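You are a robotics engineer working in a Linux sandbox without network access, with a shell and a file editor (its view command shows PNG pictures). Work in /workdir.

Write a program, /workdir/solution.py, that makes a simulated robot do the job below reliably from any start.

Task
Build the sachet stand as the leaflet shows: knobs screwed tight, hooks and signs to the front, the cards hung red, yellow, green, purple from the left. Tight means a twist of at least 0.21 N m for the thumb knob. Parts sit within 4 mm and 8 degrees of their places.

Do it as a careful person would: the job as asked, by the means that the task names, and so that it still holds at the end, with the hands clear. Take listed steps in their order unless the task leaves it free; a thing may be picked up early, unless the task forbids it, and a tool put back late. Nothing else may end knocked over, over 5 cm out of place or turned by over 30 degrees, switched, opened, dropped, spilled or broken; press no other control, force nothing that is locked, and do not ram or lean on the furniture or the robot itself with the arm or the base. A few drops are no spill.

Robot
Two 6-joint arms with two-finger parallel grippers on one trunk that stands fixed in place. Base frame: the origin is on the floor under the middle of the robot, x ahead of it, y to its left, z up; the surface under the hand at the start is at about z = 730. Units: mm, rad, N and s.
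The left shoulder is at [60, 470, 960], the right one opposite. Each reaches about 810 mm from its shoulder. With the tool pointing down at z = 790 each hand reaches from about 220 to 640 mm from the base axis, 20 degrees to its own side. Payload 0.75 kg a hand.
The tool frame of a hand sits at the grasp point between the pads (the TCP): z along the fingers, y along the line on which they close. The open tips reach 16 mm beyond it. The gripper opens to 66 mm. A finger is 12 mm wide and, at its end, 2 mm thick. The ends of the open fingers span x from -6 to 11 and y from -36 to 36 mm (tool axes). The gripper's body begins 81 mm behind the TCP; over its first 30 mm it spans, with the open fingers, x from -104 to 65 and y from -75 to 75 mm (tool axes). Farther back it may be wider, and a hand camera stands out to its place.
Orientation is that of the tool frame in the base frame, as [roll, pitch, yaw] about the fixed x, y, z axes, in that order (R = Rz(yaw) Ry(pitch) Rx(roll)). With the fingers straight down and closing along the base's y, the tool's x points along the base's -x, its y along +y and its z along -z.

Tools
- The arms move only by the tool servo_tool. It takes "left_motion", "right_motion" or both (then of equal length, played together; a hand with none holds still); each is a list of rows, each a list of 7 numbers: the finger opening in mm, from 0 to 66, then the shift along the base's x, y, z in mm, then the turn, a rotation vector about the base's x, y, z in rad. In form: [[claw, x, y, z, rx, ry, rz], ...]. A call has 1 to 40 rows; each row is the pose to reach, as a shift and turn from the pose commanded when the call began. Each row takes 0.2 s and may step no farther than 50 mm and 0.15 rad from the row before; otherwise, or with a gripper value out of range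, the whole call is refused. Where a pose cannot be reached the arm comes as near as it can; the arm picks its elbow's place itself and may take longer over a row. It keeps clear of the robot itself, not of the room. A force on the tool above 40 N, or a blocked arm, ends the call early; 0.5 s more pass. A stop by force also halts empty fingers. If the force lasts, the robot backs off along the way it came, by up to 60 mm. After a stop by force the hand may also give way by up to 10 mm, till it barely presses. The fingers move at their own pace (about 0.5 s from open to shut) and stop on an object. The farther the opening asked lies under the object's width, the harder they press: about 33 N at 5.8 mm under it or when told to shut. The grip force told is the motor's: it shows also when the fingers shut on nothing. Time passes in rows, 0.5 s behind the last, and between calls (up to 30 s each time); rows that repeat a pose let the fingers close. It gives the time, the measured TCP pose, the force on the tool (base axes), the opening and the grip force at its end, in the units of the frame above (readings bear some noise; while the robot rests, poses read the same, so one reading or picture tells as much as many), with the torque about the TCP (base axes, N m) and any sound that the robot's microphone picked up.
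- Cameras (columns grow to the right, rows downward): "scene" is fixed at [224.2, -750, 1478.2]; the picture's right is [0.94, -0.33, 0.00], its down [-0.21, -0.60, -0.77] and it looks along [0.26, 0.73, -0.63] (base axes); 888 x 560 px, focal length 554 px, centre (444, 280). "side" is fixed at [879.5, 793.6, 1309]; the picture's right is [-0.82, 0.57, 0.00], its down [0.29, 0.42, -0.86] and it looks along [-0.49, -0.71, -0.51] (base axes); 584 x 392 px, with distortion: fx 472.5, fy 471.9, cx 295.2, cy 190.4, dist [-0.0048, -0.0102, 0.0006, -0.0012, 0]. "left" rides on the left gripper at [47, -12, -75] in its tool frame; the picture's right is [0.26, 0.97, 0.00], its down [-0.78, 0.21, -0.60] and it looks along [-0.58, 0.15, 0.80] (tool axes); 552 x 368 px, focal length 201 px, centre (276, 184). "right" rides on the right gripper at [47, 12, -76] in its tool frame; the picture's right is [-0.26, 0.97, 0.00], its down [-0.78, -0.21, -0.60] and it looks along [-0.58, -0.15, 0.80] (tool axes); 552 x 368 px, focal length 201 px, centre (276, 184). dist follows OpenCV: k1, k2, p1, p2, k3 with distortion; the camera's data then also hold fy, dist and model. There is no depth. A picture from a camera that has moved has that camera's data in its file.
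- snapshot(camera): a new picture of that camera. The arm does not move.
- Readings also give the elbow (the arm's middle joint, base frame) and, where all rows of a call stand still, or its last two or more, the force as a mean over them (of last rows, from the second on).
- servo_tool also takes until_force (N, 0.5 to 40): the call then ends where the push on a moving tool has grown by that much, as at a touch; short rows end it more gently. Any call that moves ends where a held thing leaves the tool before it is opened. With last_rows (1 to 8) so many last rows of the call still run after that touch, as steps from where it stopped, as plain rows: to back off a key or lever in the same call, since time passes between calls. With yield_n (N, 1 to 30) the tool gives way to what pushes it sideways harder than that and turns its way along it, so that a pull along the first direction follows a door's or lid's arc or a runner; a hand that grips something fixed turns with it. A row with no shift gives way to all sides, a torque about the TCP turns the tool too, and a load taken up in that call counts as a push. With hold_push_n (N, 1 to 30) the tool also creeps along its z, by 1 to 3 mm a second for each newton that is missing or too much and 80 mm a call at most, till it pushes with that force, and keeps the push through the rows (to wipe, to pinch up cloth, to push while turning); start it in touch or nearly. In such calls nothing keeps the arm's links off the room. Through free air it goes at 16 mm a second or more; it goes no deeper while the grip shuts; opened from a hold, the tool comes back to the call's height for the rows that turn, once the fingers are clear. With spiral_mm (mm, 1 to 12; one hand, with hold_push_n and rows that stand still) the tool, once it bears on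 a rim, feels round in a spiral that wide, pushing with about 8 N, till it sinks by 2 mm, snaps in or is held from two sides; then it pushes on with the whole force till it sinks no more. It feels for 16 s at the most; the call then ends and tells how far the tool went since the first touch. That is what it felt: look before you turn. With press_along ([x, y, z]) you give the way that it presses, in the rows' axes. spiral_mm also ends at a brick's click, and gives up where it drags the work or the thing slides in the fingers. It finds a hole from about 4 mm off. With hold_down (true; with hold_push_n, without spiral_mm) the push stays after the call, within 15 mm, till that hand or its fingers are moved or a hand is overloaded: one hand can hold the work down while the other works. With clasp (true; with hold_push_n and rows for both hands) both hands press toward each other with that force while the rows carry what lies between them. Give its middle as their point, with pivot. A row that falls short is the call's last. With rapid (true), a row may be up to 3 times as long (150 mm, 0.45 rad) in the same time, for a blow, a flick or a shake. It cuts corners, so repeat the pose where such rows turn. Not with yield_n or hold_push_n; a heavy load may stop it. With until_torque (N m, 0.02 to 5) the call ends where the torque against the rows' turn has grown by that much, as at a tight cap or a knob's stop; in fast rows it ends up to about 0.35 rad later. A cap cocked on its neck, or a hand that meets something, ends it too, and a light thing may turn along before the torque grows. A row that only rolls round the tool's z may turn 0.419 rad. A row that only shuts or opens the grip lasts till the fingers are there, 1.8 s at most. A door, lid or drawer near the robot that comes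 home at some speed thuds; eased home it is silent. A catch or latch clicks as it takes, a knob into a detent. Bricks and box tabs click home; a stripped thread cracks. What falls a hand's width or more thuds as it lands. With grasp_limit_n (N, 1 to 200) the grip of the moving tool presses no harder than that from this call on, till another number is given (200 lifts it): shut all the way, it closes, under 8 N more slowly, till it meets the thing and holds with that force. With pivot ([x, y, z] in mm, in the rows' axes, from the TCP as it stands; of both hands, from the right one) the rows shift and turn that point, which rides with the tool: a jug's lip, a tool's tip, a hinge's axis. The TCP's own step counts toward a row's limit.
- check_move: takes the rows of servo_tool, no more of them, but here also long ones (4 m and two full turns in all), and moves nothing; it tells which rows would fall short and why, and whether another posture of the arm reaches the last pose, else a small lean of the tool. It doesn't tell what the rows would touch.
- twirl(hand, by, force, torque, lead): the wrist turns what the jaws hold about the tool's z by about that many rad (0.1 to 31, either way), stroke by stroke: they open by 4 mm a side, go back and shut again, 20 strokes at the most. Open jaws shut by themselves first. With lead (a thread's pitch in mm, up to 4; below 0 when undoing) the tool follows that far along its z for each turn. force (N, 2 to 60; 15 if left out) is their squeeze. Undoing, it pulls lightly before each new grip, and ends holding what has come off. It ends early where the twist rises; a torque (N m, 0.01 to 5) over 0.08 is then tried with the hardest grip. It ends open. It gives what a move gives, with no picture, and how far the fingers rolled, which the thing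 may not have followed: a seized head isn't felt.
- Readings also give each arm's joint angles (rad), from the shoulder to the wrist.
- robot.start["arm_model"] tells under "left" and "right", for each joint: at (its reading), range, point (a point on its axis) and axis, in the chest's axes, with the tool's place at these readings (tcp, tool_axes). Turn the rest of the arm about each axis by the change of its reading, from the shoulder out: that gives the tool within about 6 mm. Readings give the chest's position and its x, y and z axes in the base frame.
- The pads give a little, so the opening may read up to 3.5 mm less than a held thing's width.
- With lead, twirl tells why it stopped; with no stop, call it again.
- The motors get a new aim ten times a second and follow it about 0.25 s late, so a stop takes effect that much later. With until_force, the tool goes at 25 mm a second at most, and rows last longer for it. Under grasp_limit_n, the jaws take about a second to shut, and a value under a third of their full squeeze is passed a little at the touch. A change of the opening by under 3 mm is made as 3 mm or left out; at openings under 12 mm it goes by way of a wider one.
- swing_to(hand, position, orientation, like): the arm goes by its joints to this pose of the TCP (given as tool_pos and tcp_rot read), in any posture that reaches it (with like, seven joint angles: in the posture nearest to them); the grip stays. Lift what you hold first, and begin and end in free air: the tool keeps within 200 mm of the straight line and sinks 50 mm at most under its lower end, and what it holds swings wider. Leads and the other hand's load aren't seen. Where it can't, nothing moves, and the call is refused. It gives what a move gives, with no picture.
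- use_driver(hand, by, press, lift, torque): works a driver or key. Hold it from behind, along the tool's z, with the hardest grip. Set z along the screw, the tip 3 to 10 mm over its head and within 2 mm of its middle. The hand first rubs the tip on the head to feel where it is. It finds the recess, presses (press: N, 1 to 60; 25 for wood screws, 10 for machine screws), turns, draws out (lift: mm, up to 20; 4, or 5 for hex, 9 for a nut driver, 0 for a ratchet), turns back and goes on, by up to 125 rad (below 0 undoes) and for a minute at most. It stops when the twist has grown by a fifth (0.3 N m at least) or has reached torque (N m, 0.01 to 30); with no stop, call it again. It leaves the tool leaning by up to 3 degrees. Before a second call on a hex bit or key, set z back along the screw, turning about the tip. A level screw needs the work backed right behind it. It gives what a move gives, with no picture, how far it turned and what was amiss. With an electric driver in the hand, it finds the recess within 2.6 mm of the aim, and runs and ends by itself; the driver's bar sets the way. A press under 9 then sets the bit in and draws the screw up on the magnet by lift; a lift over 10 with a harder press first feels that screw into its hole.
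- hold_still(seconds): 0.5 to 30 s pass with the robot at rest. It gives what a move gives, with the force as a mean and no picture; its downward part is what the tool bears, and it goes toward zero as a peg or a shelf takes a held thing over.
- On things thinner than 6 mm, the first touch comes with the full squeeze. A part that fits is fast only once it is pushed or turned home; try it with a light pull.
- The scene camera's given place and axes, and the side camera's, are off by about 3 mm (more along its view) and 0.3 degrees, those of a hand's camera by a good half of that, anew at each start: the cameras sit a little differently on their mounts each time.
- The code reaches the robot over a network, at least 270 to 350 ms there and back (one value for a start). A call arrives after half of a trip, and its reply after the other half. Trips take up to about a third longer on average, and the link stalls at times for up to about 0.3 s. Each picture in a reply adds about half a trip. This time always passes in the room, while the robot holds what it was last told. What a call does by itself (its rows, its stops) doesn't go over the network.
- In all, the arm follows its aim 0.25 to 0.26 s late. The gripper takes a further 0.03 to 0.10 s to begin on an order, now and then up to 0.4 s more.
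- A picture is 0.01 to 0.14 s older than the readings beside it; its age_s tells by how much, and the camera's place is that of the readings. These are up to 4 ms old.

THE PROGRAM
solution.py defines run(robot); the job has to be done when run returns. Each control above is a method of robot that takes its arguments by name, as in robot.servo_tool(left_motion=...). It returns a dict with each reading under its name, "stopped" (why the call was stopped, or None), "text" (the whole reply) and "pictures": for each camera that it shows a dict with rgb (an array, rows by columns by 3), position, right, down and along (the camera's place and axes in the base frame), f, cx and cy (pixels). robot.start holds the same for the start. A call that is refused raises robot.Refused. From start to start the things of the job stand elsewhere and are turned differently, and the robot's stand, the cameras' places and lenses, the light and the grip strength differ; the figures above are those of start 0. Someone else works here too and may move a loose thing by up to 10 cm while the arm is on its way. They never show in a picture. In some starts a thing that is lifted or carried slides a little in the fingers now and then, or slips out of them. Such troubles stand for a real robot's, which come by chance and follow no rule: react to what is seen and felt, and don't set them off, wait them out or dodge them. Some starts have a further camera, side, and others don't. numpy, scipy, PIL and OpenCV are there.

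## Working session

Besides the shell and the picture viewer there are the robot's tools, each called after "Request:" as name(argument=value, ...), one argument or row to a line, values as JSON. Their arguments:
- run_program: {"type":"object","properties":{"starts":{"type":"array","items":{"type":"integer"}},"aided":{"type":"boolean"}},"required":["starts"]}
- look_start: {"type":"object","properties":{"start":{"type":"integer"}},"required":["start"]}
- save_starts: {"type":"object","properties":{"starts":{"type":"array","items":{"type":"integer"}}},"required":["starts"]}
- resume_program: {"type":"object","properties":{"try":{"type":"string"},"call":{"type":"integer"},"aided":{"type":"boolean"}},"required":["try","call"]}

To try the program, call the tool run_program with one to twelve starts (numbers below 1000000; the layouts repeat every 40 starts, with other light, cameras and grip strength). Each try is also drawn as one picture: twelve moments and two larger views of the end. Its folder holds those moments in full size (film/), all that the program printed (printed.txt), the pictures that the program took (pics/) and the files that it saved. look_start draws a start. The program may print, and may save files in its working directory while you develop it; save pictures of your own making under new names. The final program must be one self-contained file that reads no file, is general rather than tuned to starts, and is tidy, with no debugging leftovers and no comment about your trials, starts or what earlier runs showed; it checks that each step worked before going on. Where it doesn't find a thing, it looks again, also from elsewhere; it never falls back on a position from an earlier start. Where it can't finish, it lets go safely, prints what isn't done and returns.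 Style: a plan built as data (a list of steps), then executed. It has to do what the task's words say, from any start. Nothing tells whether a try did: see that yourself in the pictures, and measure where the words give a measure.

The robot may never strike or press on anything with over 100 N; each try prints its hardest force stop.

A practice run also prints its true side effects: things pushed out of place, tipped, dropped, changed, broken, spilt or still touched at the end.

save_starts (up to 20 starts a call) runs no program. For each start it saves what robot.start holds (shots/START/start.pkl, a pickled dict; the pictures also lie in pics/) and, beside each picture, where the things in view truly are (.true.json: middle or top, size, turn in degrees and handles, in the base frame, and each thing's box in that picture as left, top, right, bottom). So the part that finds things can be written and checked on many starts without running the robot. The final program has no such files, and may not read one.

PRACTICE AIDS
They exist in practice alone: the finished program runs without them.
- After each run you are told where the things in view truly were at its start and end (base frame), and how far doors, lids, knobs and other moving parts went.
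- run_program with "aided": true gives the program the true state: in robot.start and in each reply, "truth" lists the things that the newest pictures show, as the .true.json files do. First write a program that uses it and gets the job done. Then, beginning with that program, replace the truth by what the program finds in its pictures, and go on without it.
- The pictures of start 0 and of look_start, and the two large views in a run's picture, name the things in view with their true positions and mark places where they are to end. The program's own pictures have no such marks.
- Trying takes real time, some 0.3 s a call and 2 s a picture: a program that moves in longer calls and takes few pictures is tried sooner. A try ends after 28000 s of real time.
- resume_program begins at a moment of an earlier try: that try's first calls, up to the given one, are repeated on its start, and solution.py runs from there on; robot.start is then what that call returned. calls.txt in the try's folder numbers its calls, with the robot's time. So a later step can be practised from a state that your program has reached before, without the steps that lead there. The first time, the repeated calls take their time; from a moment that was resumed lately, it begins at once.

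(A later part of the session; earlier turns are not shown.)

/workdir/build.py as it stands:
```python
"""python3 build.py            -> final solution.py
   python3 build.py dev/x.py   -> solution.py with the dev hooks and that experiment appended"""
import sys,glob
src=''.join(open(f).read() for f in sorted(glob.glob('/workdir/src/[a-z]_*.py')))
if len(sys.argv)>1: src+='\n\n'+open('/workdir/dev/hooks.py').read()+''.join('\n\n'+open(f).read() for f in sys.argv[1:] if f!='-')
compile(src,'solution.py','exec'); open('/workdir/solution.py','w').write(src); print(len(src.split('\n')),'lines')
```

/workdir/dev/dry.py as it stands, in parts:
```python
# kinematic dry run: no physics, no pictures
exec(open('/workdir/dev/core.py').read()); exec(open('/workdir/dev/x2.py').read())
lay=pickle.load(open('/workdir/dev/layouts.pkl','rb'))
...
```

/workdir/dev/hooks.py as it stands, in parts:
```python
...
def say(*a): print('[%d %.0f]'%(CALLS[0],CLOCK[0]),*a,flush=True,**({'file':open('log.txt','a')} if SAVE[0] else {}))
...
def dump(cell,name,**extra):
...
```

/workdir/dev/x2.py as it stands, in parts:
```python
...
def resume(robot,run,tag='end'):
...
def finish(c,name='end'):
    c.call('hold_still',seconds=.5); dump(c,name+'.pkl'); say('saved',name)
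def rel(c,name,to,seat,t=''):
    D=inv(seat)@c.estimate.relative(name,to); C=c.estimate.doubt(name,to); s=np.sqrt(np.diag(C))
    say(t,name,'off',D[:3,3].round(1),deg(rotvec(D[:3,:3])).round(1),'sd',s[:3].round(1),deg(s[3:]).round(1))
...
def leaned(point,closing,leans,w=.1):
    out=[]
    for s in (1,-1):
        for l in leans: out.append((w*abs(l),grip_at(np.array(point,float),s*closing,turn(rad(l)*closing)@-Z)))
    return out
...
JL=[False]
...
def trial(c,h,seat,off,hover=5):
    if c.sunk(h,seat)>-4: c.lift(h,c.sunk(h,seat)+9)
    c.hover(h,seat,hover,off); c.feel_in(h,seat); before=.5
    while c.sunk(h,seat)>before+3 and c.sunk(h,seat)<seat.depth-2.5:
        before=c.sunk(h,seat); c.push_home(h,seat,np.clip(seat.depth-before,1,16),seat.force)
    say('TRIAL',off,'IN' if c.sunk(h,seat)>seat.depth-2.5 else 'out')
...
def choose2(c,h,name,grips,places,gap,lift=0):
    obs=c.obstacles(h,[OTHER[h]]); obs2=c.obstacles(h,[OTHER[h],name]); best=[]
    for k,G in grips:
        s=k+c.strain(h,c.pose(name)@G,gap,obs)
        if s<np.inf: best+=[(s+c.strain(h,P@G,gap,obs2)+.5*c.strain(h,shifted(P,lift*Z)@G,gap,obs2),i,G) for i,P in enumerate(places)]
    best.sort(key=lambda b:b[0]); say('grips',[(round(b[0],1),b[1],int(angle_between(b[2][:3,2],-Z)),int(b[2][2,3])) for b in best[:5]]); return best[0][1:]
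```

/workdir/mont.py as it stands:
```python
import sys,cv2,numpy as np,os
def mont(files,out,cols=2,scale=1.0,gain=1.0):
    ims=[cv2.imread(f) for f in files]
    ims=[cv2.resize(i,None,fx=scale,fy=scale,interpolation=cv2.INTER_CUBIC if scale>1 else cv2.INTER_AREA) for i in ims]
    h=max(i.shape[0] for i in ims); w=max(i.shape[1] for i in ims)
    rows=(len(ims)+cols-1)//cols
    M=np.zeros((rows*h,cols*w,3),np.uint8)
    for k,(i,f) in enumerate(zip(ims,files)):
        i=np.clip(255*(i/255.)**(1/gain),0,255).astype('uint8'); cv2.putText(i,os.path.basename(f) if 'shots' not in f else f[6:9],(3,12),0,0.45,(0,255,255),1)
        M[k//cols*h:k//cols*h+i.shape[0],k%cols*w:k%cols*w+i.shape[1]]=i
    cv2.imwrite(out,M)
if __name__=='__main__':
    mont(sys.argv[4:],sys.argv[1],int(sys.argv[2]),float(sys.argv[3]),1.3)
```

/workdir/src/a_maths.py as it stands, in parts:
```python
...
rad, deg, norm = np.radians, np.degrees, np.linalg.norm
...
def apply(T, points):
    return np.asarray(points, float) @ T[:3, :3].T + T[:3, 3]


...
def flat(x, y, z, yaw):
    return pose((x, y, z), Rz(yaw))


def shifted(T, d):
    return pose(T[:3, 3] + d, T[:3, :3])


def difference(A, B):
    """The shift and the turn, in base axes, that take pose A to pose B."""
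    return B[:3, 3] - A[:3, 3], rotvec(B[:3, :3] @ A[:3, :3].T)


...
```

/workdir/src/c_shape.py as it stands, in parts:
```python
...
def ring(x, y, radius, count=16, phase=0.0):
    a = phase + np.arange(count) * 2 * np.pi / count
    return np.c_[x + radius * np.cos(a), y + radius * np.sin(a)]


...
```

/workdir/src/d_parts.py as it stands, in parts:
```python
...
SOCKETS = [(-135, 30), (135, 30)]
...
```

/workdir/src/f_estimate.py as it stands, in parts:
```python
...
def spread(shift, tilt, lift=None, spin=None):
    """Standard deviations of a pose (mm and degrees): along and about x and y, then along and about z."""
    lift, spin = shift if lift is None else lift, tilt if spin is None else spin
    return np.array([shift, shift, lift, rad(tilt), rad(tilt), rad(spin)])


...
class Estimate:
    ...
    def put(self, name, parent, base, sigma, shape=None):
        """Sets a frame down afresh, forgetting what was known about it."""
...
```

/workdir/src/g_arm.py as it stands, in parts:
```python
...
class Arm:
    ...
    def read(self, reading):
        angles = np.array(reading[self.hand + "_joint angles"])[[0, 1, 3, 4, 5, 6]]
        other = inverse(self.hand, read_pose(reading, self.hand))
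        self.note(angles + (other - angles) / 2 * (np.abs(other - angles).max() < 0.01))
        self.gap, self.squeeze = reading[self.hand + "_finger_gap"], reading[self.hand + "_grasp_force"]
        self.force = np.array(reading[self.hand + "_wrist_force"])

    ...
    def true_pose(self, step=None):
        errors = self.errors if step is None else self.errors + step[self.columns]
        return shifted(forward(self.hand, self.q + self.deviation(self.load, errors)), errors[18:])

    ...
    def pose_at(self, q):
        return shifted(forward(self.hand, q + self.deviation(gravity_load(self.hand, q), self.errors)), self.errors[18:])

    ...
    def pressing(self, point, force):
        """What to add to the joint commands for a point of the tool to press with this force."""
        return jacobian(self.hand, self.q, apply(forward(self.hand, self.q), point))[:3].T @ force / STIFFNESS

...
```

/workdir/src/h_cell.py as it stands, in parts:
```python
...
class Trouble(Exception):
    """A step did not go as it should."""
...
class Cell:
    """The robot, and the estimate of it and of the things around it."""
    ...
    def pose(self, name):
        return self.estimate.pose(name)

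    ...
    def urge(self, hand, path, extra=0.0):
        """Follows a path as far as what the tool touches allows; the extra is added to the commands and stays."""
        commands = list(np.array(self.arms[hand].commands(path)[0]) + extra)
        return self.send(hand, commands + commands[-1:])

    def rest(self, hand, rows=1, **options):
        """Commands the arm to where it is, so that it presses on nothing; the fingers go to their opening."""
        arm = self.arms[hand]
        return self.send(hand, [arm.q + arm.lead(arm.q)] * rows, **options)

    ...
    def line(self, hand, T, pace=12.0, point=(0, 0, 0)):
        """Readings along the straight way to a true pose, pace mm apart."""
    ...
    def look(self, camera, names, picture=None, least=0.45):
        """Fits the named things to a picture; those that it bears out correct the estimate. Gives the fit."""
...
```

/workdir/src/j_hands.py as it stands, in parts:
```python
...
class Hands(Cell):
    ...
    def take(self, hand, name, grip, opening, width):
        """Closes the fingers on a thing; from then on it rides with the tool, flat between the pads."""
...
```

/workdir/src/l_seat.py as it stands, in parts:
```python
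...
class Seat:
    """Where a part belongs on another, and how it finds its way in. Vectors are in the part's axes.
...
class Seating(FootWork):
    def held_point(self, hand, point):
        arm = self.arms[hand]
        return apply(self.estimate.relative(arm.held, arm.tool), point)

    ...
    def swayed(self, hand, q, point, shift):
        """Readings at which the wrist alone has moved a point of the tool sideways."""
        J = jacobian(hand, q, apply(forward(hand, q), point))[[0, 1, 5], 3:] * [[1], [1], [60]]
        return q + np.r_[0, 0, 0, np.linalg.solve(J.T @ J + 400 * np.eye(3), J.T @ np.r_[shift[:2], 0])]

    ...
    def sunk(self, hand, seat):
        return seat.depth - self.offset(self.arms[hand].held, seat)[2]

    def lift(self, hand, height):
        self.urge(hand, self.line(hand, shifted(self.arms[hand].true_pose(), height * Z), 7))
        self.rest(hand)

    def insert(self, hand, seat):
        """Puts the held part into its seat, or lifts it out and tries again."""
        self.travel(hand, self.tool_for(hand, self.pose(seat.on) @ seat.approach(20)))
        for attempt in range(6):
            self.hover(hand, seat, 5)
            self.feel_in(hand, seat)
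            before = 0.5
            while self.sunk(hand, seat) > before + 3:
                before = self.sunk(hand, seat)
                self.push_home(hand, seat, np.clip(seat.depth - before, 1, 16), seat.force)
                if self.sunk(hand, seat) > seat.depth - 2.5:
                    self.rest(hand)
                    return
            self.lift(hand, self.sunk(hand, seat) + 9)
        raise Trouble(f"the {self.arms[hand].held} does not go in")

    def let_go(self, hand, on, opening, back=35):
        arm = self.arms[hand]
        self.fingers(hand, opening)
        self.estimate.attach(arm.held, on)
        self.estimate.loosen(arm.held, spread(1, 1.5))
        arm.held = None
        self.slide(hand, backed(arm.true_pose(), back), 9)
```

View /workdir/v/a.png

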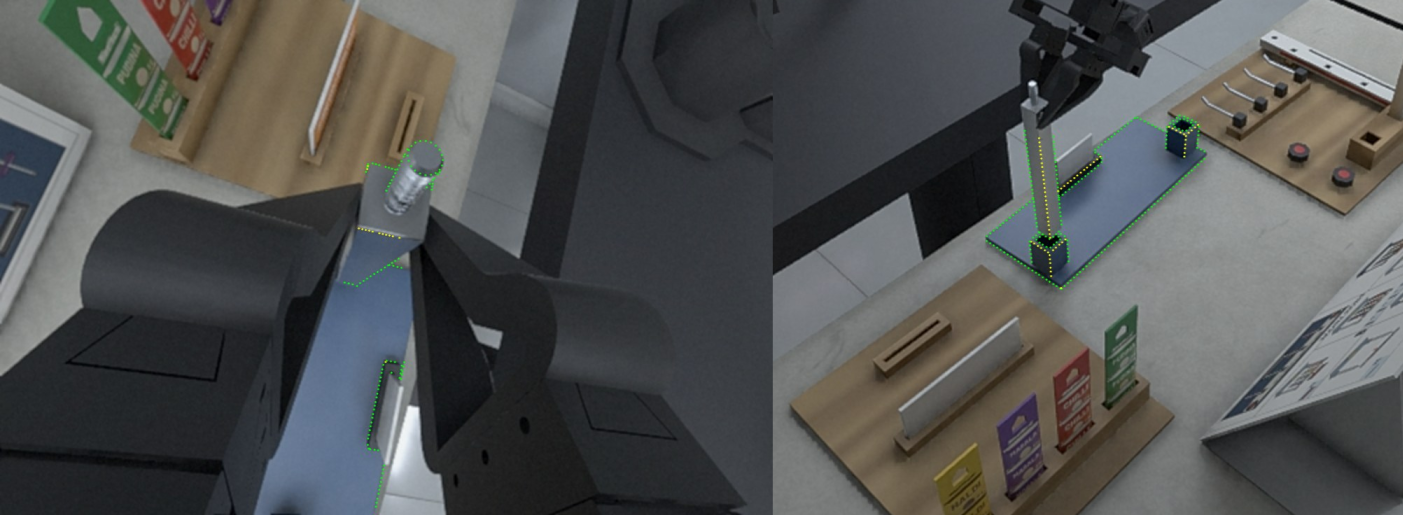

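```bash
cd /workdir; cat > dev/x6.py <<'EOF'
def run(robot):
    c=resume(robot,25); h='left'; a=c.arms[h]
    seat=Seat('foot',flat(*SOCKETS[1],6,0),44,(10,10,0),(2.5,2.5),(1.5,1.5),(5,5),(2,2))
    c.rest(h); c.let_go(h,'foot',36); c.estimate.put('post 2','foot',seat.place,spread(.4,.4,1.5,1)); c.look('scene',['post 2','foot']); rel(c,'post 2','foot',seat.place)
    grips=[(.03*z,G) for z in (100,120,140) for ax in (X,Y) for k,G in leaned((0,0,z),ax,(-85,-70,-55,55,70,85))]
    i,G=choose2(c,h,'post 2',grips,[c.pose('post 2')],36,60); dump(c,'a.pkl')
    c.take(h,'post 2',G,36,20)
    for off in [(0,0),(2,0),(-2,0),(0,2),(0,-2),(-2,-2),(2,2)]: trial(c,h,seat,off)
    finish(c)
EOF
sed -i 's/(round(b\[0\],1),b\[1\]/(round(float(b[0]),1),b[1]/' dev/x2.py; python3 build.py dev/x2.py dev/x6.py
```

```text
1743 lines
```

Request:
resume_program(
  try="025_start17",
  call=274,
  aided=true,
)

```text
start 17: the program crashed; ended at 634 s after 54 calls; force stops 2, the hardest at 40 N; side effects: sachet post is still touched; picture: runs/026_start17/film.png
truly, at the start (base frame, mm): sachet stand foot middle [488.0, -6.0, 755.0], turned 120.0 degrees; sachet price plate middle [350.0, -316.0, 764.0], turned -90.0 degrees; cross bar middle [428.0, 418.0, 753.0], turned -1.0 degrees; square post middle [538.0, 364.0, 851.0], turned -91.0 degrees; square post middle [537.0, 294.0, 851.0], turned -91.0 degrees; display hook middle [352.0, 361.0, 754.0], turned -91.0 degrees; display hook middle [351.0, 313.0, 754.0], turned -91.0 degrees; display hook middle [351.0, 265.0, 754.0], turned -91.0 degrees; display hook middle [351.0, 217.0, 754.0], turned -91.0 degrees; spice header middle [440.0, -315.0, 769.0], turned -90.0 degrees; chilli sachet card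 middle [565.0, -282.0, 813.0], turned -90.0 degrees; turmeric sachet card middle [566.0, -410.0, 813.0], turned -90.0 degrees; mint sachet card middle [565.0, -218.0, 813.0], turned -90.0 degrees; masala sachet card middle [566.0, -346.0, 813.0], turned -90.0 degrees; thumb knob middle [541.0, 229.0, 746.0], turned -91.0 degrees; thumb knob middle [471.0, 230.0, 746.0], turned -91.0 degrees
truly, at the end (base frame, mm): sachet stand foot middle [326.0, 1.0, 755.0], turned -85.0 degrees; sachet price plate middle [280.0, -3.0, 764.0], turned -85.0 degrees; cross bar middle [428.0, 418.0, 753.0], turned -1.0 degrees; square post middle [538.0, 364.0, 851.0], turned -90.0 degrees; square post middle [371.0, -131.0, 869.0], turned -85.0 degrees; display hook middle [352.0, 361.0, 754.0], turned -91.0 degrees; display hook middle [351.0, 313.0, 754.0], turned -91.0 degrees; display hook middle [351.0, 265.0, 754.0], turned -91.0 degrees; display hook middle [351.0, 217.0, 754.0], turned -91.0 degrees; spice header middle [439.0, -316.0, 769.0], turned -89.0 degrees; chilli sachet card middle [563.0, -283.0, 813.0], turned -89.0 degrees; turmeric sachet card middle [565.0, -411.0, 813.0], turned -89.0 degrees; mint sachet card middle [563.0, -219.0, 813.0], turned -89.0 degrees; masala sachet card middle [564.0, -347.0, 813.0], turned -89.0 degrees; thumb knob middle [541.0, 229.0, 746.0], turned -91.0 degrees; thumb knob middle [471.0, 230.0, 746.0], turned -91.0 degrees
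Traceback (most recent call last):
  File "solution.py", line 1741, in run
    for off in [(0,0),(2,0),(-2,0),(0,2),(0,-2),(-2,-2),(2,2)]: trial(c,h,seat,off)
                                                                ~~~~~^^^^^^^^^^^^^^
  File "solution.py", line 1721, in trial
    c.hover(h,seat,hover,off); c.feel_in(h,seat); before=.5
    ~~~~~~~^^^^^^^^^^^^^^^^^^
  File "solution.py", line 1676, in g
    r=f(s,*a,**k); after(s,r,*a,**k); return r
  File "solution.py", line 1548, in hover
    self.settle(hand, goal, within, point, 3)
    ~~~~~~~~~~~^^^^^^^^^^^^^^^^^^^^^^^^^^^^^^
  File "solution.py", line 1086, in settle
    self.follow(hand, np.linspace(arm.q, q, count + 1)[1:])
    ~~~~~~~~~~~^^^^^^^^^^^^^^^^^^^^^^^^^^^^^^^^^^^^^^^^^^^^
  File "solution.py", line 1706, in follow_
    a=s.arms[hand]; q0=a.q.copy(); f0=np.c_[a.lead(path[-1]),a.lead(path[-1],1)-a.lead(path[-1])]; cm=a.commands(path); r=_follow(s,hand,path,**k)
                                                                                                                          ~~~~~~~^^^^^^^^^^^^^^^^^
  File "solution.py", line 1046, in follow
    raise Trouble(f"the {hand} arm was stopped: {stopped}")
<run_path>.Trouble: the left arm was stopped: stopped in row 4 (left hand): the force on the tool passed its limit at 40 N (the readings are from after the stop); the commanded pose is now the measured one
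```

```bash
cd /workdir; ./L 200 | tr -s ' ' | awk 'NR<16 || !/look/'
```

```text
/workdir/runs/026_start17
[278 538] look scene z1.8 p2:98/89 foot:88/227 (0.1s)
[278 538] post 2 off [-0.1 -0.1 1.9] [ 0.3 -0.3 0.1] sd [0.4 0.4 1. ] [0.2 0.3 0.9]
[278 538] grips [(7.2, 0, 70, 99), (7.2, 0, 70, 104), (7.4, 0, 55, 124), (7.6, 0, 55, 120), (7.8, 0, 70, 119)]
[280 545] look left z4.2 p2:92/118 foot:87/140 RT:71/273 header:96/60 green:78/53 red:74/34 (0.2s)
[282 548] look left z2.3 p2:87/127 foot:88/126 RT:68/287 header:97/78 green:79/52 red:80/29 (0.2s)
[285 554] took post 2 (365.3 -127.4 839.5 | -178.5 -70.3 -87.5) gap 19.2 sq 33 F [-7.4 8.9 1.3] c-q [-0.01 -0.01 0.24 0.29 0.01 0.2 ]
[288 558] look left z0.9 p2:86/104 foot:66/45 (0.1s)
[289 558] look scene z1.5 p2:96/56 foot:86/178 (0.1s)
[290 558] look side z0.3 foot:85/118 (0.0s)
[294 566] look left z0.6 p2:94/104 foot:88/37 (0.1s)
[298 572] look left z0.4 p2:93/105 foot:89/38 (0.1s)
[301 579] hover [-0.5 -1.1 7.1 | -2.3 2.7 -0.4] sd 1.1 0.8 1.4 Fz -0
[302 585] feel_in [-2.2 -0.5 -15.4 | -1.9 3.1 -0.6] sd 1.4 1.0 1.9 Fz 9
[303 588] push_home [-3.5 -2.1 -39.3 | 0.0 0.4 0.1] sd 2.1 1.7 2.7 Fz 11
[304 592] push_home [-1.8 -2.0 -43.2 | 0.0 -0.3 0.2] sd 2.1 1.8 2.8 Fz 19
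[304 592] TRIAL (0, 0) IN
[319 614] hover [0.4 -0.7 5.3 | -1.9 2.5 -0.2] sd 0.9 0.7 1.4 Fz 1
[320 620] feel_in [-0.9 0.6 -15.0 | -1.6 2.6 -0.2] sd 1.3 1.0 2.0 Fz 5
[321 624] push_home [-4.1 -1.7 -42.3 | 0.0 1.0 -0.3] sd 1.9 1.6 2.6 Fz 9
[321 624] TRIAL (2, 0) IN
[322 626] <servo_tool> row 7 (left hand): the force on the tool passed its limit at 40 N (the readings are from after the stop)
[328 634] <servo_tool> row 4 (left hand): the force on the tool passed its limit at 40 N (the readings are from after the stop)
 a=s.arms[hand]; q0=a.q.copy(); f0=np.c_[a.lead(path[-1]),a.lead(path[-1],1)-a.lead(path[-1])]; cm=a.commands(path); r=_follow(s,hand,path,**k)
 ~~~~~~~^^^^^^^^^^^^^^^^^
 File "solution.py", line 1046, in follow
 raise Trouble(f"the {hand} arm was stopped: {stopped}")
<run_path>.Trouble: the left arm was stopped: stopped in row 4 (left hand): the force on the tool passed its limit at 40 N (the readings are from after the stop); the commanded pose is now the measured one
```

```bash
cd /workdir; python3 mont.py v/a.png 2 0.6 runs/026*/o/0298_left.jpg runs/026*/o/0282_left.jpg
```

```text
(no output)
```

View /workdir/v/a.png

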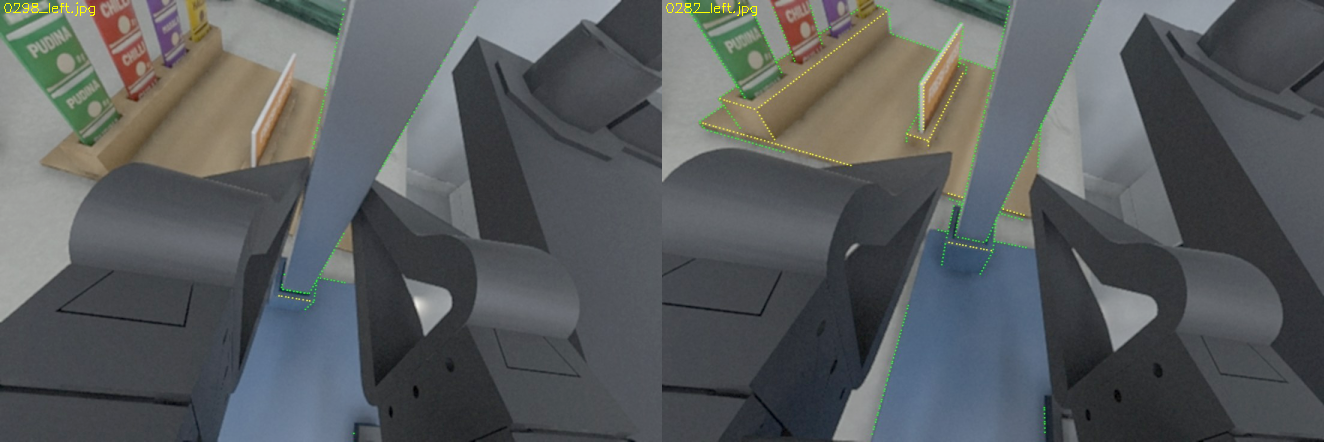

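```bash
cd /workdir; python3 - <<'EOF'
p='/workdir/src/l_seat.py'; s=open(p).read()
old=s[s.index("    def lift(self"):s.index("    def insert(")]
new='''    def lift(self, hand, height, snug=0.0):
        """Raises the held part; while it is still snug in a seat, in short pulls, so that it does not wedge."""
        arm, point = self.arms[hand], self.held_point(hand, (0, 0, 0))
        start = apply(arm.true_pose(), point)[2]
        for _ in range(int(snug / 12) + 6):
            risen = apply(arm.true_pose(), point)[2] - start
            if risen > height - 3:
                return self.rest(hand)
            way = min(height - risen, 12 if risen < snug else 60)
            path = self.line(hand, shifted(arm.true_pose(), way * Z), 4 if risen < snug else 9)
            if risen < snug:
                path = [self.swayed(hand, q, point, shift) for q, shift in zip(path + path[-1:], np.r_[ring(0, 0, 1, len(path)), [[0, 0]]])]
            self.urge(hand, path, arm.pressing(point, 1.5 * Z * (risen < snug)))
        self.rest(hand)
        raise Trouble(f"the {arm.held} is stuck")

'''
s=s.replace(old,new).replace("self.lift(hand, self.sunk(hand, seat) + 9)","self.lift(hand, self.sunk(hand, seat) + 9, self.sunk(hand, seat))")
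open(p,'w').write(s)
p='/workdir/dev/x2.py'; s=open(p).read()
s=s.replace("c.lift(h,c.sunk(h,seat)+9)","c.lift(h,c.sunk(h,seat)+9,c.sunk(h,seat))")
s+='''
_urge=Cell.urge
def urge_(s,hand,path,extra=0.0):
    a=s.arms[hand]; T0=a.true_pose(); W=a.pose_at(path[-1]); r=_urge(s,hand,path,extra)
    if JL[0]: say('urge want',difference(T0,W)[0].round(1),'got',difference(T0,a.true_pose())[0].round(1),deg(difference(W,a.true_pose())[1]).round(1),'F',a.force.round())
    return r
Cell.urge=urge_
'''
open(p,'w').write(s)
EOF
cat > dev/x6.py <<'EOF'
def run(robot):
    c=resume(robot,26,'0282'); h='left'; a=c.arms[h]
    seat=Seat('foot',flat(*SOCKETS[1],6,0),44,(10,10,0),(2.5,2.5),(1.5,1.5),(5,5),(2,2))
    grips=[(.03*z,G) for z in (100,) for ax in (X,Y) for k,G in leaned((0,0,z),ax,(-70,70))]
    i,G=choose2(c,h,'post 2',grips,[c.pose('post 2')],36,60)
    c.take(h,'post 2',G,36,20); JL[0]=True; Cell.follow=_follow
    for off in [(-2,0),(0,2),(0,-2),(-2,-2),(2,2)]: trial(c,h,seat,off)
    finish(c)
EOF
python3 build.py dev/x2.py dev/x6.py
```

```text
1761 lines
```

Request:
resume_program(
  try="026_start17",
  call=282,
  aided=true,
)

```text
start 17: the program crashed; ended at 660 s after 59 calls; force stops 1, the hardest at 40 N; side effects: sachet post is still touched; picture: runs/027_start17/film.png
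truly, at the start (base frame, mm): sachet stand foot middle [488.0, -6.0, 755.0], turned 120.0 degrees; sachet price plate middle [350.0, -316.0, 764.0], turned -90.0 degrees; cross bar middle [428.0, 418.0, 753.0], turned -1.0 degrees; square post middle [538.0, 364.0, 851.0], turned -91.0 degrees; square post middle [537.0, 294.0, 851.0], turned -91.0 degrees; display hook middle [352.0, 361.0, 754.0], turned -91.0 degrees; display hook middle [351.0, 313.0, 754.0], turned -91.0 degrees; display hook middle [351.0, 265.0, 754.0], turned -91.0 degrees; display hook middle [351.0, 217.0, 754.0], turned -91.0 degrees; spice header middle [440.0, -315.0, 769.0], turned -90.0 degrees; chilli sachet card middle [565.0, -282.0, 813.0], turned -90.0 degrees; turmeric sachet card middle [566.0, -410.0, 813.0], turned -90.0 degrees; mint sachet card middle [565.0, -218.0, 813.0], turned -90.0 degrees; masala sachet card middle [566.0, -346.0, 813.0], turned -90.0 degrees; thumb knob middle [541.0, 229.0, 746.0], turned -91.0 degrees; thumb knob middle [471.0, 230.0, 746.0], turned -91.0 degrees
truly, at the end (base frame, mm): sachet stand foot middle [326.0, 0.0, 755.0], turned -85.0 degrees; sachet price plate middle [280.0, -4.0, 764.0], turned -85.0 degrees; cross bar middle [428.0, 418.0, 753.0], turned -1.0 degrees; square post middle [538.0, 364.0, 851.0], turned -90.0 degrees; square post middle [376.0, -141.0, 912.0], turned -85.0 degrees; display hook middle [352.0, 361.0, 754.0], turned -91.0 degrees; display hook middle [351.0, 313.0, 754.0], turned -91.0 degrees; display hook middle [351.0, 265.0, 754.0], turned -91.0 degrees; display hook middle [351.0, 217.0, 754.0], turned -91.0 degrees; spice header middle [439.0, -316.0, 769.0], turned -89.0 degrees; chilli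 sachet card middle [563.0, -283.0, 813.0], turned -89.0 degrees; turmeric sachet card middle [565.0, -411.0, 813.0], turned -89.0 degrees; mint sachet card middle [563.0, -219.0, 813.0], turned -89.0 degrees; masala sachet card middle [564.0, -347.0, 813.0], turned -89.0 degrees; thumb knob middle [541.0, 229.0, 746.0], turned -91.0 degrees; thumb knob middle [471.0, 230.0, 746.0], turned -91.0 degrees
Traceback (most recent call last):
  File "solution.py", line 1759, in run
    for off in [(-2,0),(0,2),(0,-2),(-2,-2),(2,2)]: trial(c,h,seat,off)
                                                    ~~~~~^^^^^^^^^^^^^^
  File "solution.py", line 1732, in trial
    if c.sunk(h,seat)>-4: c.lift(h,c.sunk(h,seat)+9,c.sunk(h,seat))
                          ~~~~~~^^^^^^^^^^^^^^^^^^^^^^^^^^^^^^^^^^^
  File "solution.py", line 1567, in lift
    raise Trouble(f"the {arm.held} is stuck")
<run_path>.Trouble: the post 2 is stuck
```

```bash
cd /workdir; ./L 200 | tr -s ' ' | awk '!/look/' | grep -v "want \[ *-*0\.[0-9]* -*0\.[0-9]* -[0-9]" | head -70
```

```text
/workdir/runs/027_start17
[282 0] grips [(6.6, 0, 70, 99), (6.6, 0, 70, 104)]
[289 560] took post 2 (365.2 -126.5 838.7 | -179.7 -70.1 -86.2) gap 19.2 sq 33 F [-5.6 9.2 0. ] c-q [ 0.11 0.05 0.01 0.42 -0.14 -0.16]
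[290 562] urge want [ 0. -0. 12.] got [ 0.5 -1. 9.4] [-0.1 0.1 -0. ] F [ 4. -5. -13.]
[291 564] urge want [ 0. 0. 12.] got [-0.1 -1. 12.1] [-0.1 -0. -0.2] F [ 5. -7. -13.]
[292 566] urge want [ 0. 0. 12.] got [ 0.3 -0.8 12.2] [-0.3 0.2 -0. ] F [ 11. -15. -12.]
[293 569] urge want [ 0. 0. 12.] got [-0.3 -0.9 14.9] [-0.5 -0.3 -0.2] F [ 8. -12. -12.]
[308 590] hover [-2.5 -1.6 3.0 | -1.6 2.8 1.1] sd 0.8 0.6 1.2 Fz -2
[309 596] urge want [ 2.2 -0.9 -1.6] got [ -1.5 2. -21.5] [ 1.8 0.4 -0.5] F [-2. -1. 5.]
[309 596] feel_in [-6.3 -1.0 -18.5 | -0.4 3.8 0.7] sd 1.2 1.0 1.8 Fz 5
[310 599] urge want [ -1.1 6.7 -16.9] got [-3. 3.1 -8.2] [-1.1 -0.3 -0.1] F [-5. -1. 18.]
[310 599] push_home [-0.7 -2.7 -25.4 | 0.2 -1.2 -0.1] sd 1.9 1.5 2.5 Fz 18
[311 603] urge want [ 0.6 -2. -15.6] got [ 0.7 -2.2 -17.1] [ 0. -0.1 0.2] F [-4. 2. 17.]
[311 603] push_home [-0.7 -2.3 -42.9 | 0.1 0.0 0.2] sd 2.1 1.7 2.8 Fz 17
[311 603] TRIAL (-2, 0) IN
[312 605] urge want [ 0. -0. 12.] got [ 0.6 -0.9 13. ] [-0.3 -0.3 -0. ] F [ 12. -17. -14.]
[313 608] urge want [ 0. -0. 12.] got [ 0.3 -1.2 15. ] [-0.5 -0.4 -0. ] F [ 9. -10. -14.]
[314 610] urge want [ 0. 0. 12.] got [ 0.1 -1.1 16.1] [-0.6 -0.5 -0.3] F [ 7. -12. -11.]
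[315 611] urge want [0. 0. 7.6] got [ 0.1 -0.3 5.3] [-0.1 -0.2 -0.1] F [ 8. -11. -12.]
[330 632] hover [-0.8 1.3 5.8 | -1.6 3.2 1.4] sd 0.8 0.7 1.3 Fz -2
[331 638] urge want [ 2. -0.9 -4.1] got [ -2.4 -1.8 -14. ] [ 0.3 0.6 -0.4] F [-1. -4. 8.]
[331 638] feel_in [1.8 0.3 -8.0 | -0.7 2.6 1.1] sd 1.3 1.0 1.9 Fz 8
[332 642] urge want [ -1.3 4.7 -16.8] got [-1.1 2.8 -8.7] [-1.1 -0. 0.2] F [-1. 2. 19.]
[332 642] push_home [5.6 0.4 -15.6 | -0.1 -1.1 0.2] sd 1.9 1.5 2.5 Fz 19
[333 644] <servo_tool> row 7 (left hand): the force on the tool passed its limit at 40 N (the readings are from after the stop)
[333 644] urge want [ 0.1 -1.9 -15.7] got [ 1.1 -0.2 -0.7] [-1. 0.2 0.3] F [0. 4. 2.]
[333 644] push_home [5.7 1.2 -16.4 | -0.3 -1.0 0.3] sd 1.9 1.5 2.6 Fz 2
[333 644] TRIAL (0, 2) out
[334 646] urge want [ 0. -0. 12.] got [0.1 0.4 0.4] [0.8 0.6 0.1] F [ 7. -6. -24.]
[335 648] urge want [ 0. -0. 12.] got [ 0.2 -0.3 0. ] [ 0.9 0.4 -0.1] F [ 12. -12. -23.]
[336 650] urge want [ 0. -0. 12.] got [ 0.2 -0.2 0.2] [ 1.1 0.4 -0.1] F [ 5. -3. -23.]
[337 652] urge want [ 0. -0. 12.] got [ 0.5 -0.1 0.1] [ 0.8 0.4 -0.3] F [ 6. -5. -22.]
[338 654] urge want [ 0. -0. 12.] got [ 0.1 -0.3 0.9] [ 0.9 0.3 -0.1] F [ 13. -13. -25.]
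[339 657] urge want [ 0. -0. 12.] got [ 0.3 0.6 -0.2] [ 1. 0.4 -0.2] F [ 7. -10. -24.]
[340 659] urge want [ 0. -0. 12.] got [ 3. -3.4 28.4] [-1.2 -0.8 0.2] F [ 2. 1. -11.]
 if c.sunk(h,seat)>-4: c.lift(h,c.sunk(h,seat)+9,c.sunk(h,seat))
 ~~~~~~^^^^^^^^^^^^^^^^^^^^^^^^^^^^^^^^^^^
 File "solution.py", line 1567, in lift
 raise Trouble(f"the {arm.held} is stuck")
<run_path>.Trouble: the post 2 is stuck
```

```bash
cd /workdir && ls && wc -l src/*.py dev/*.py
```

```text
L
build.py
dev
mont.py
pics
runs
shots
solution.py
src
start0
summ.py
v
    98 src/a_maths.py
    70 src/b_kinematics.py
   133 src/c_shape.py
   103 src/d_parts.py
   108 src/e_picture.py
   284 src/f_estimate.py
   145 src/g_arm.py
   249 src/h_cell.py
    77 src/j_hands.py
   190 src/k_foot.py
   134 src/l_seat.py
     4 src/z_job.py
    36 dev/base.py
    43 dev/cal1.py
    50 dev/cal2.py
    28 dev/cal3.py
    14 dev/core.py
    23 dev/dry.py
     8 dev/err1.py
    69 dev/hooks.py
    79 dev/kin.py
    51 dev/shapes0.py
    15 dev/t_mat.py
    14 dev/x1.py
    82 dev/x2.py
     3 dev/x3.py
    17 dev/x4.py
    12 dev/x5.py
     8 dev/x6.py
  2147 total
```

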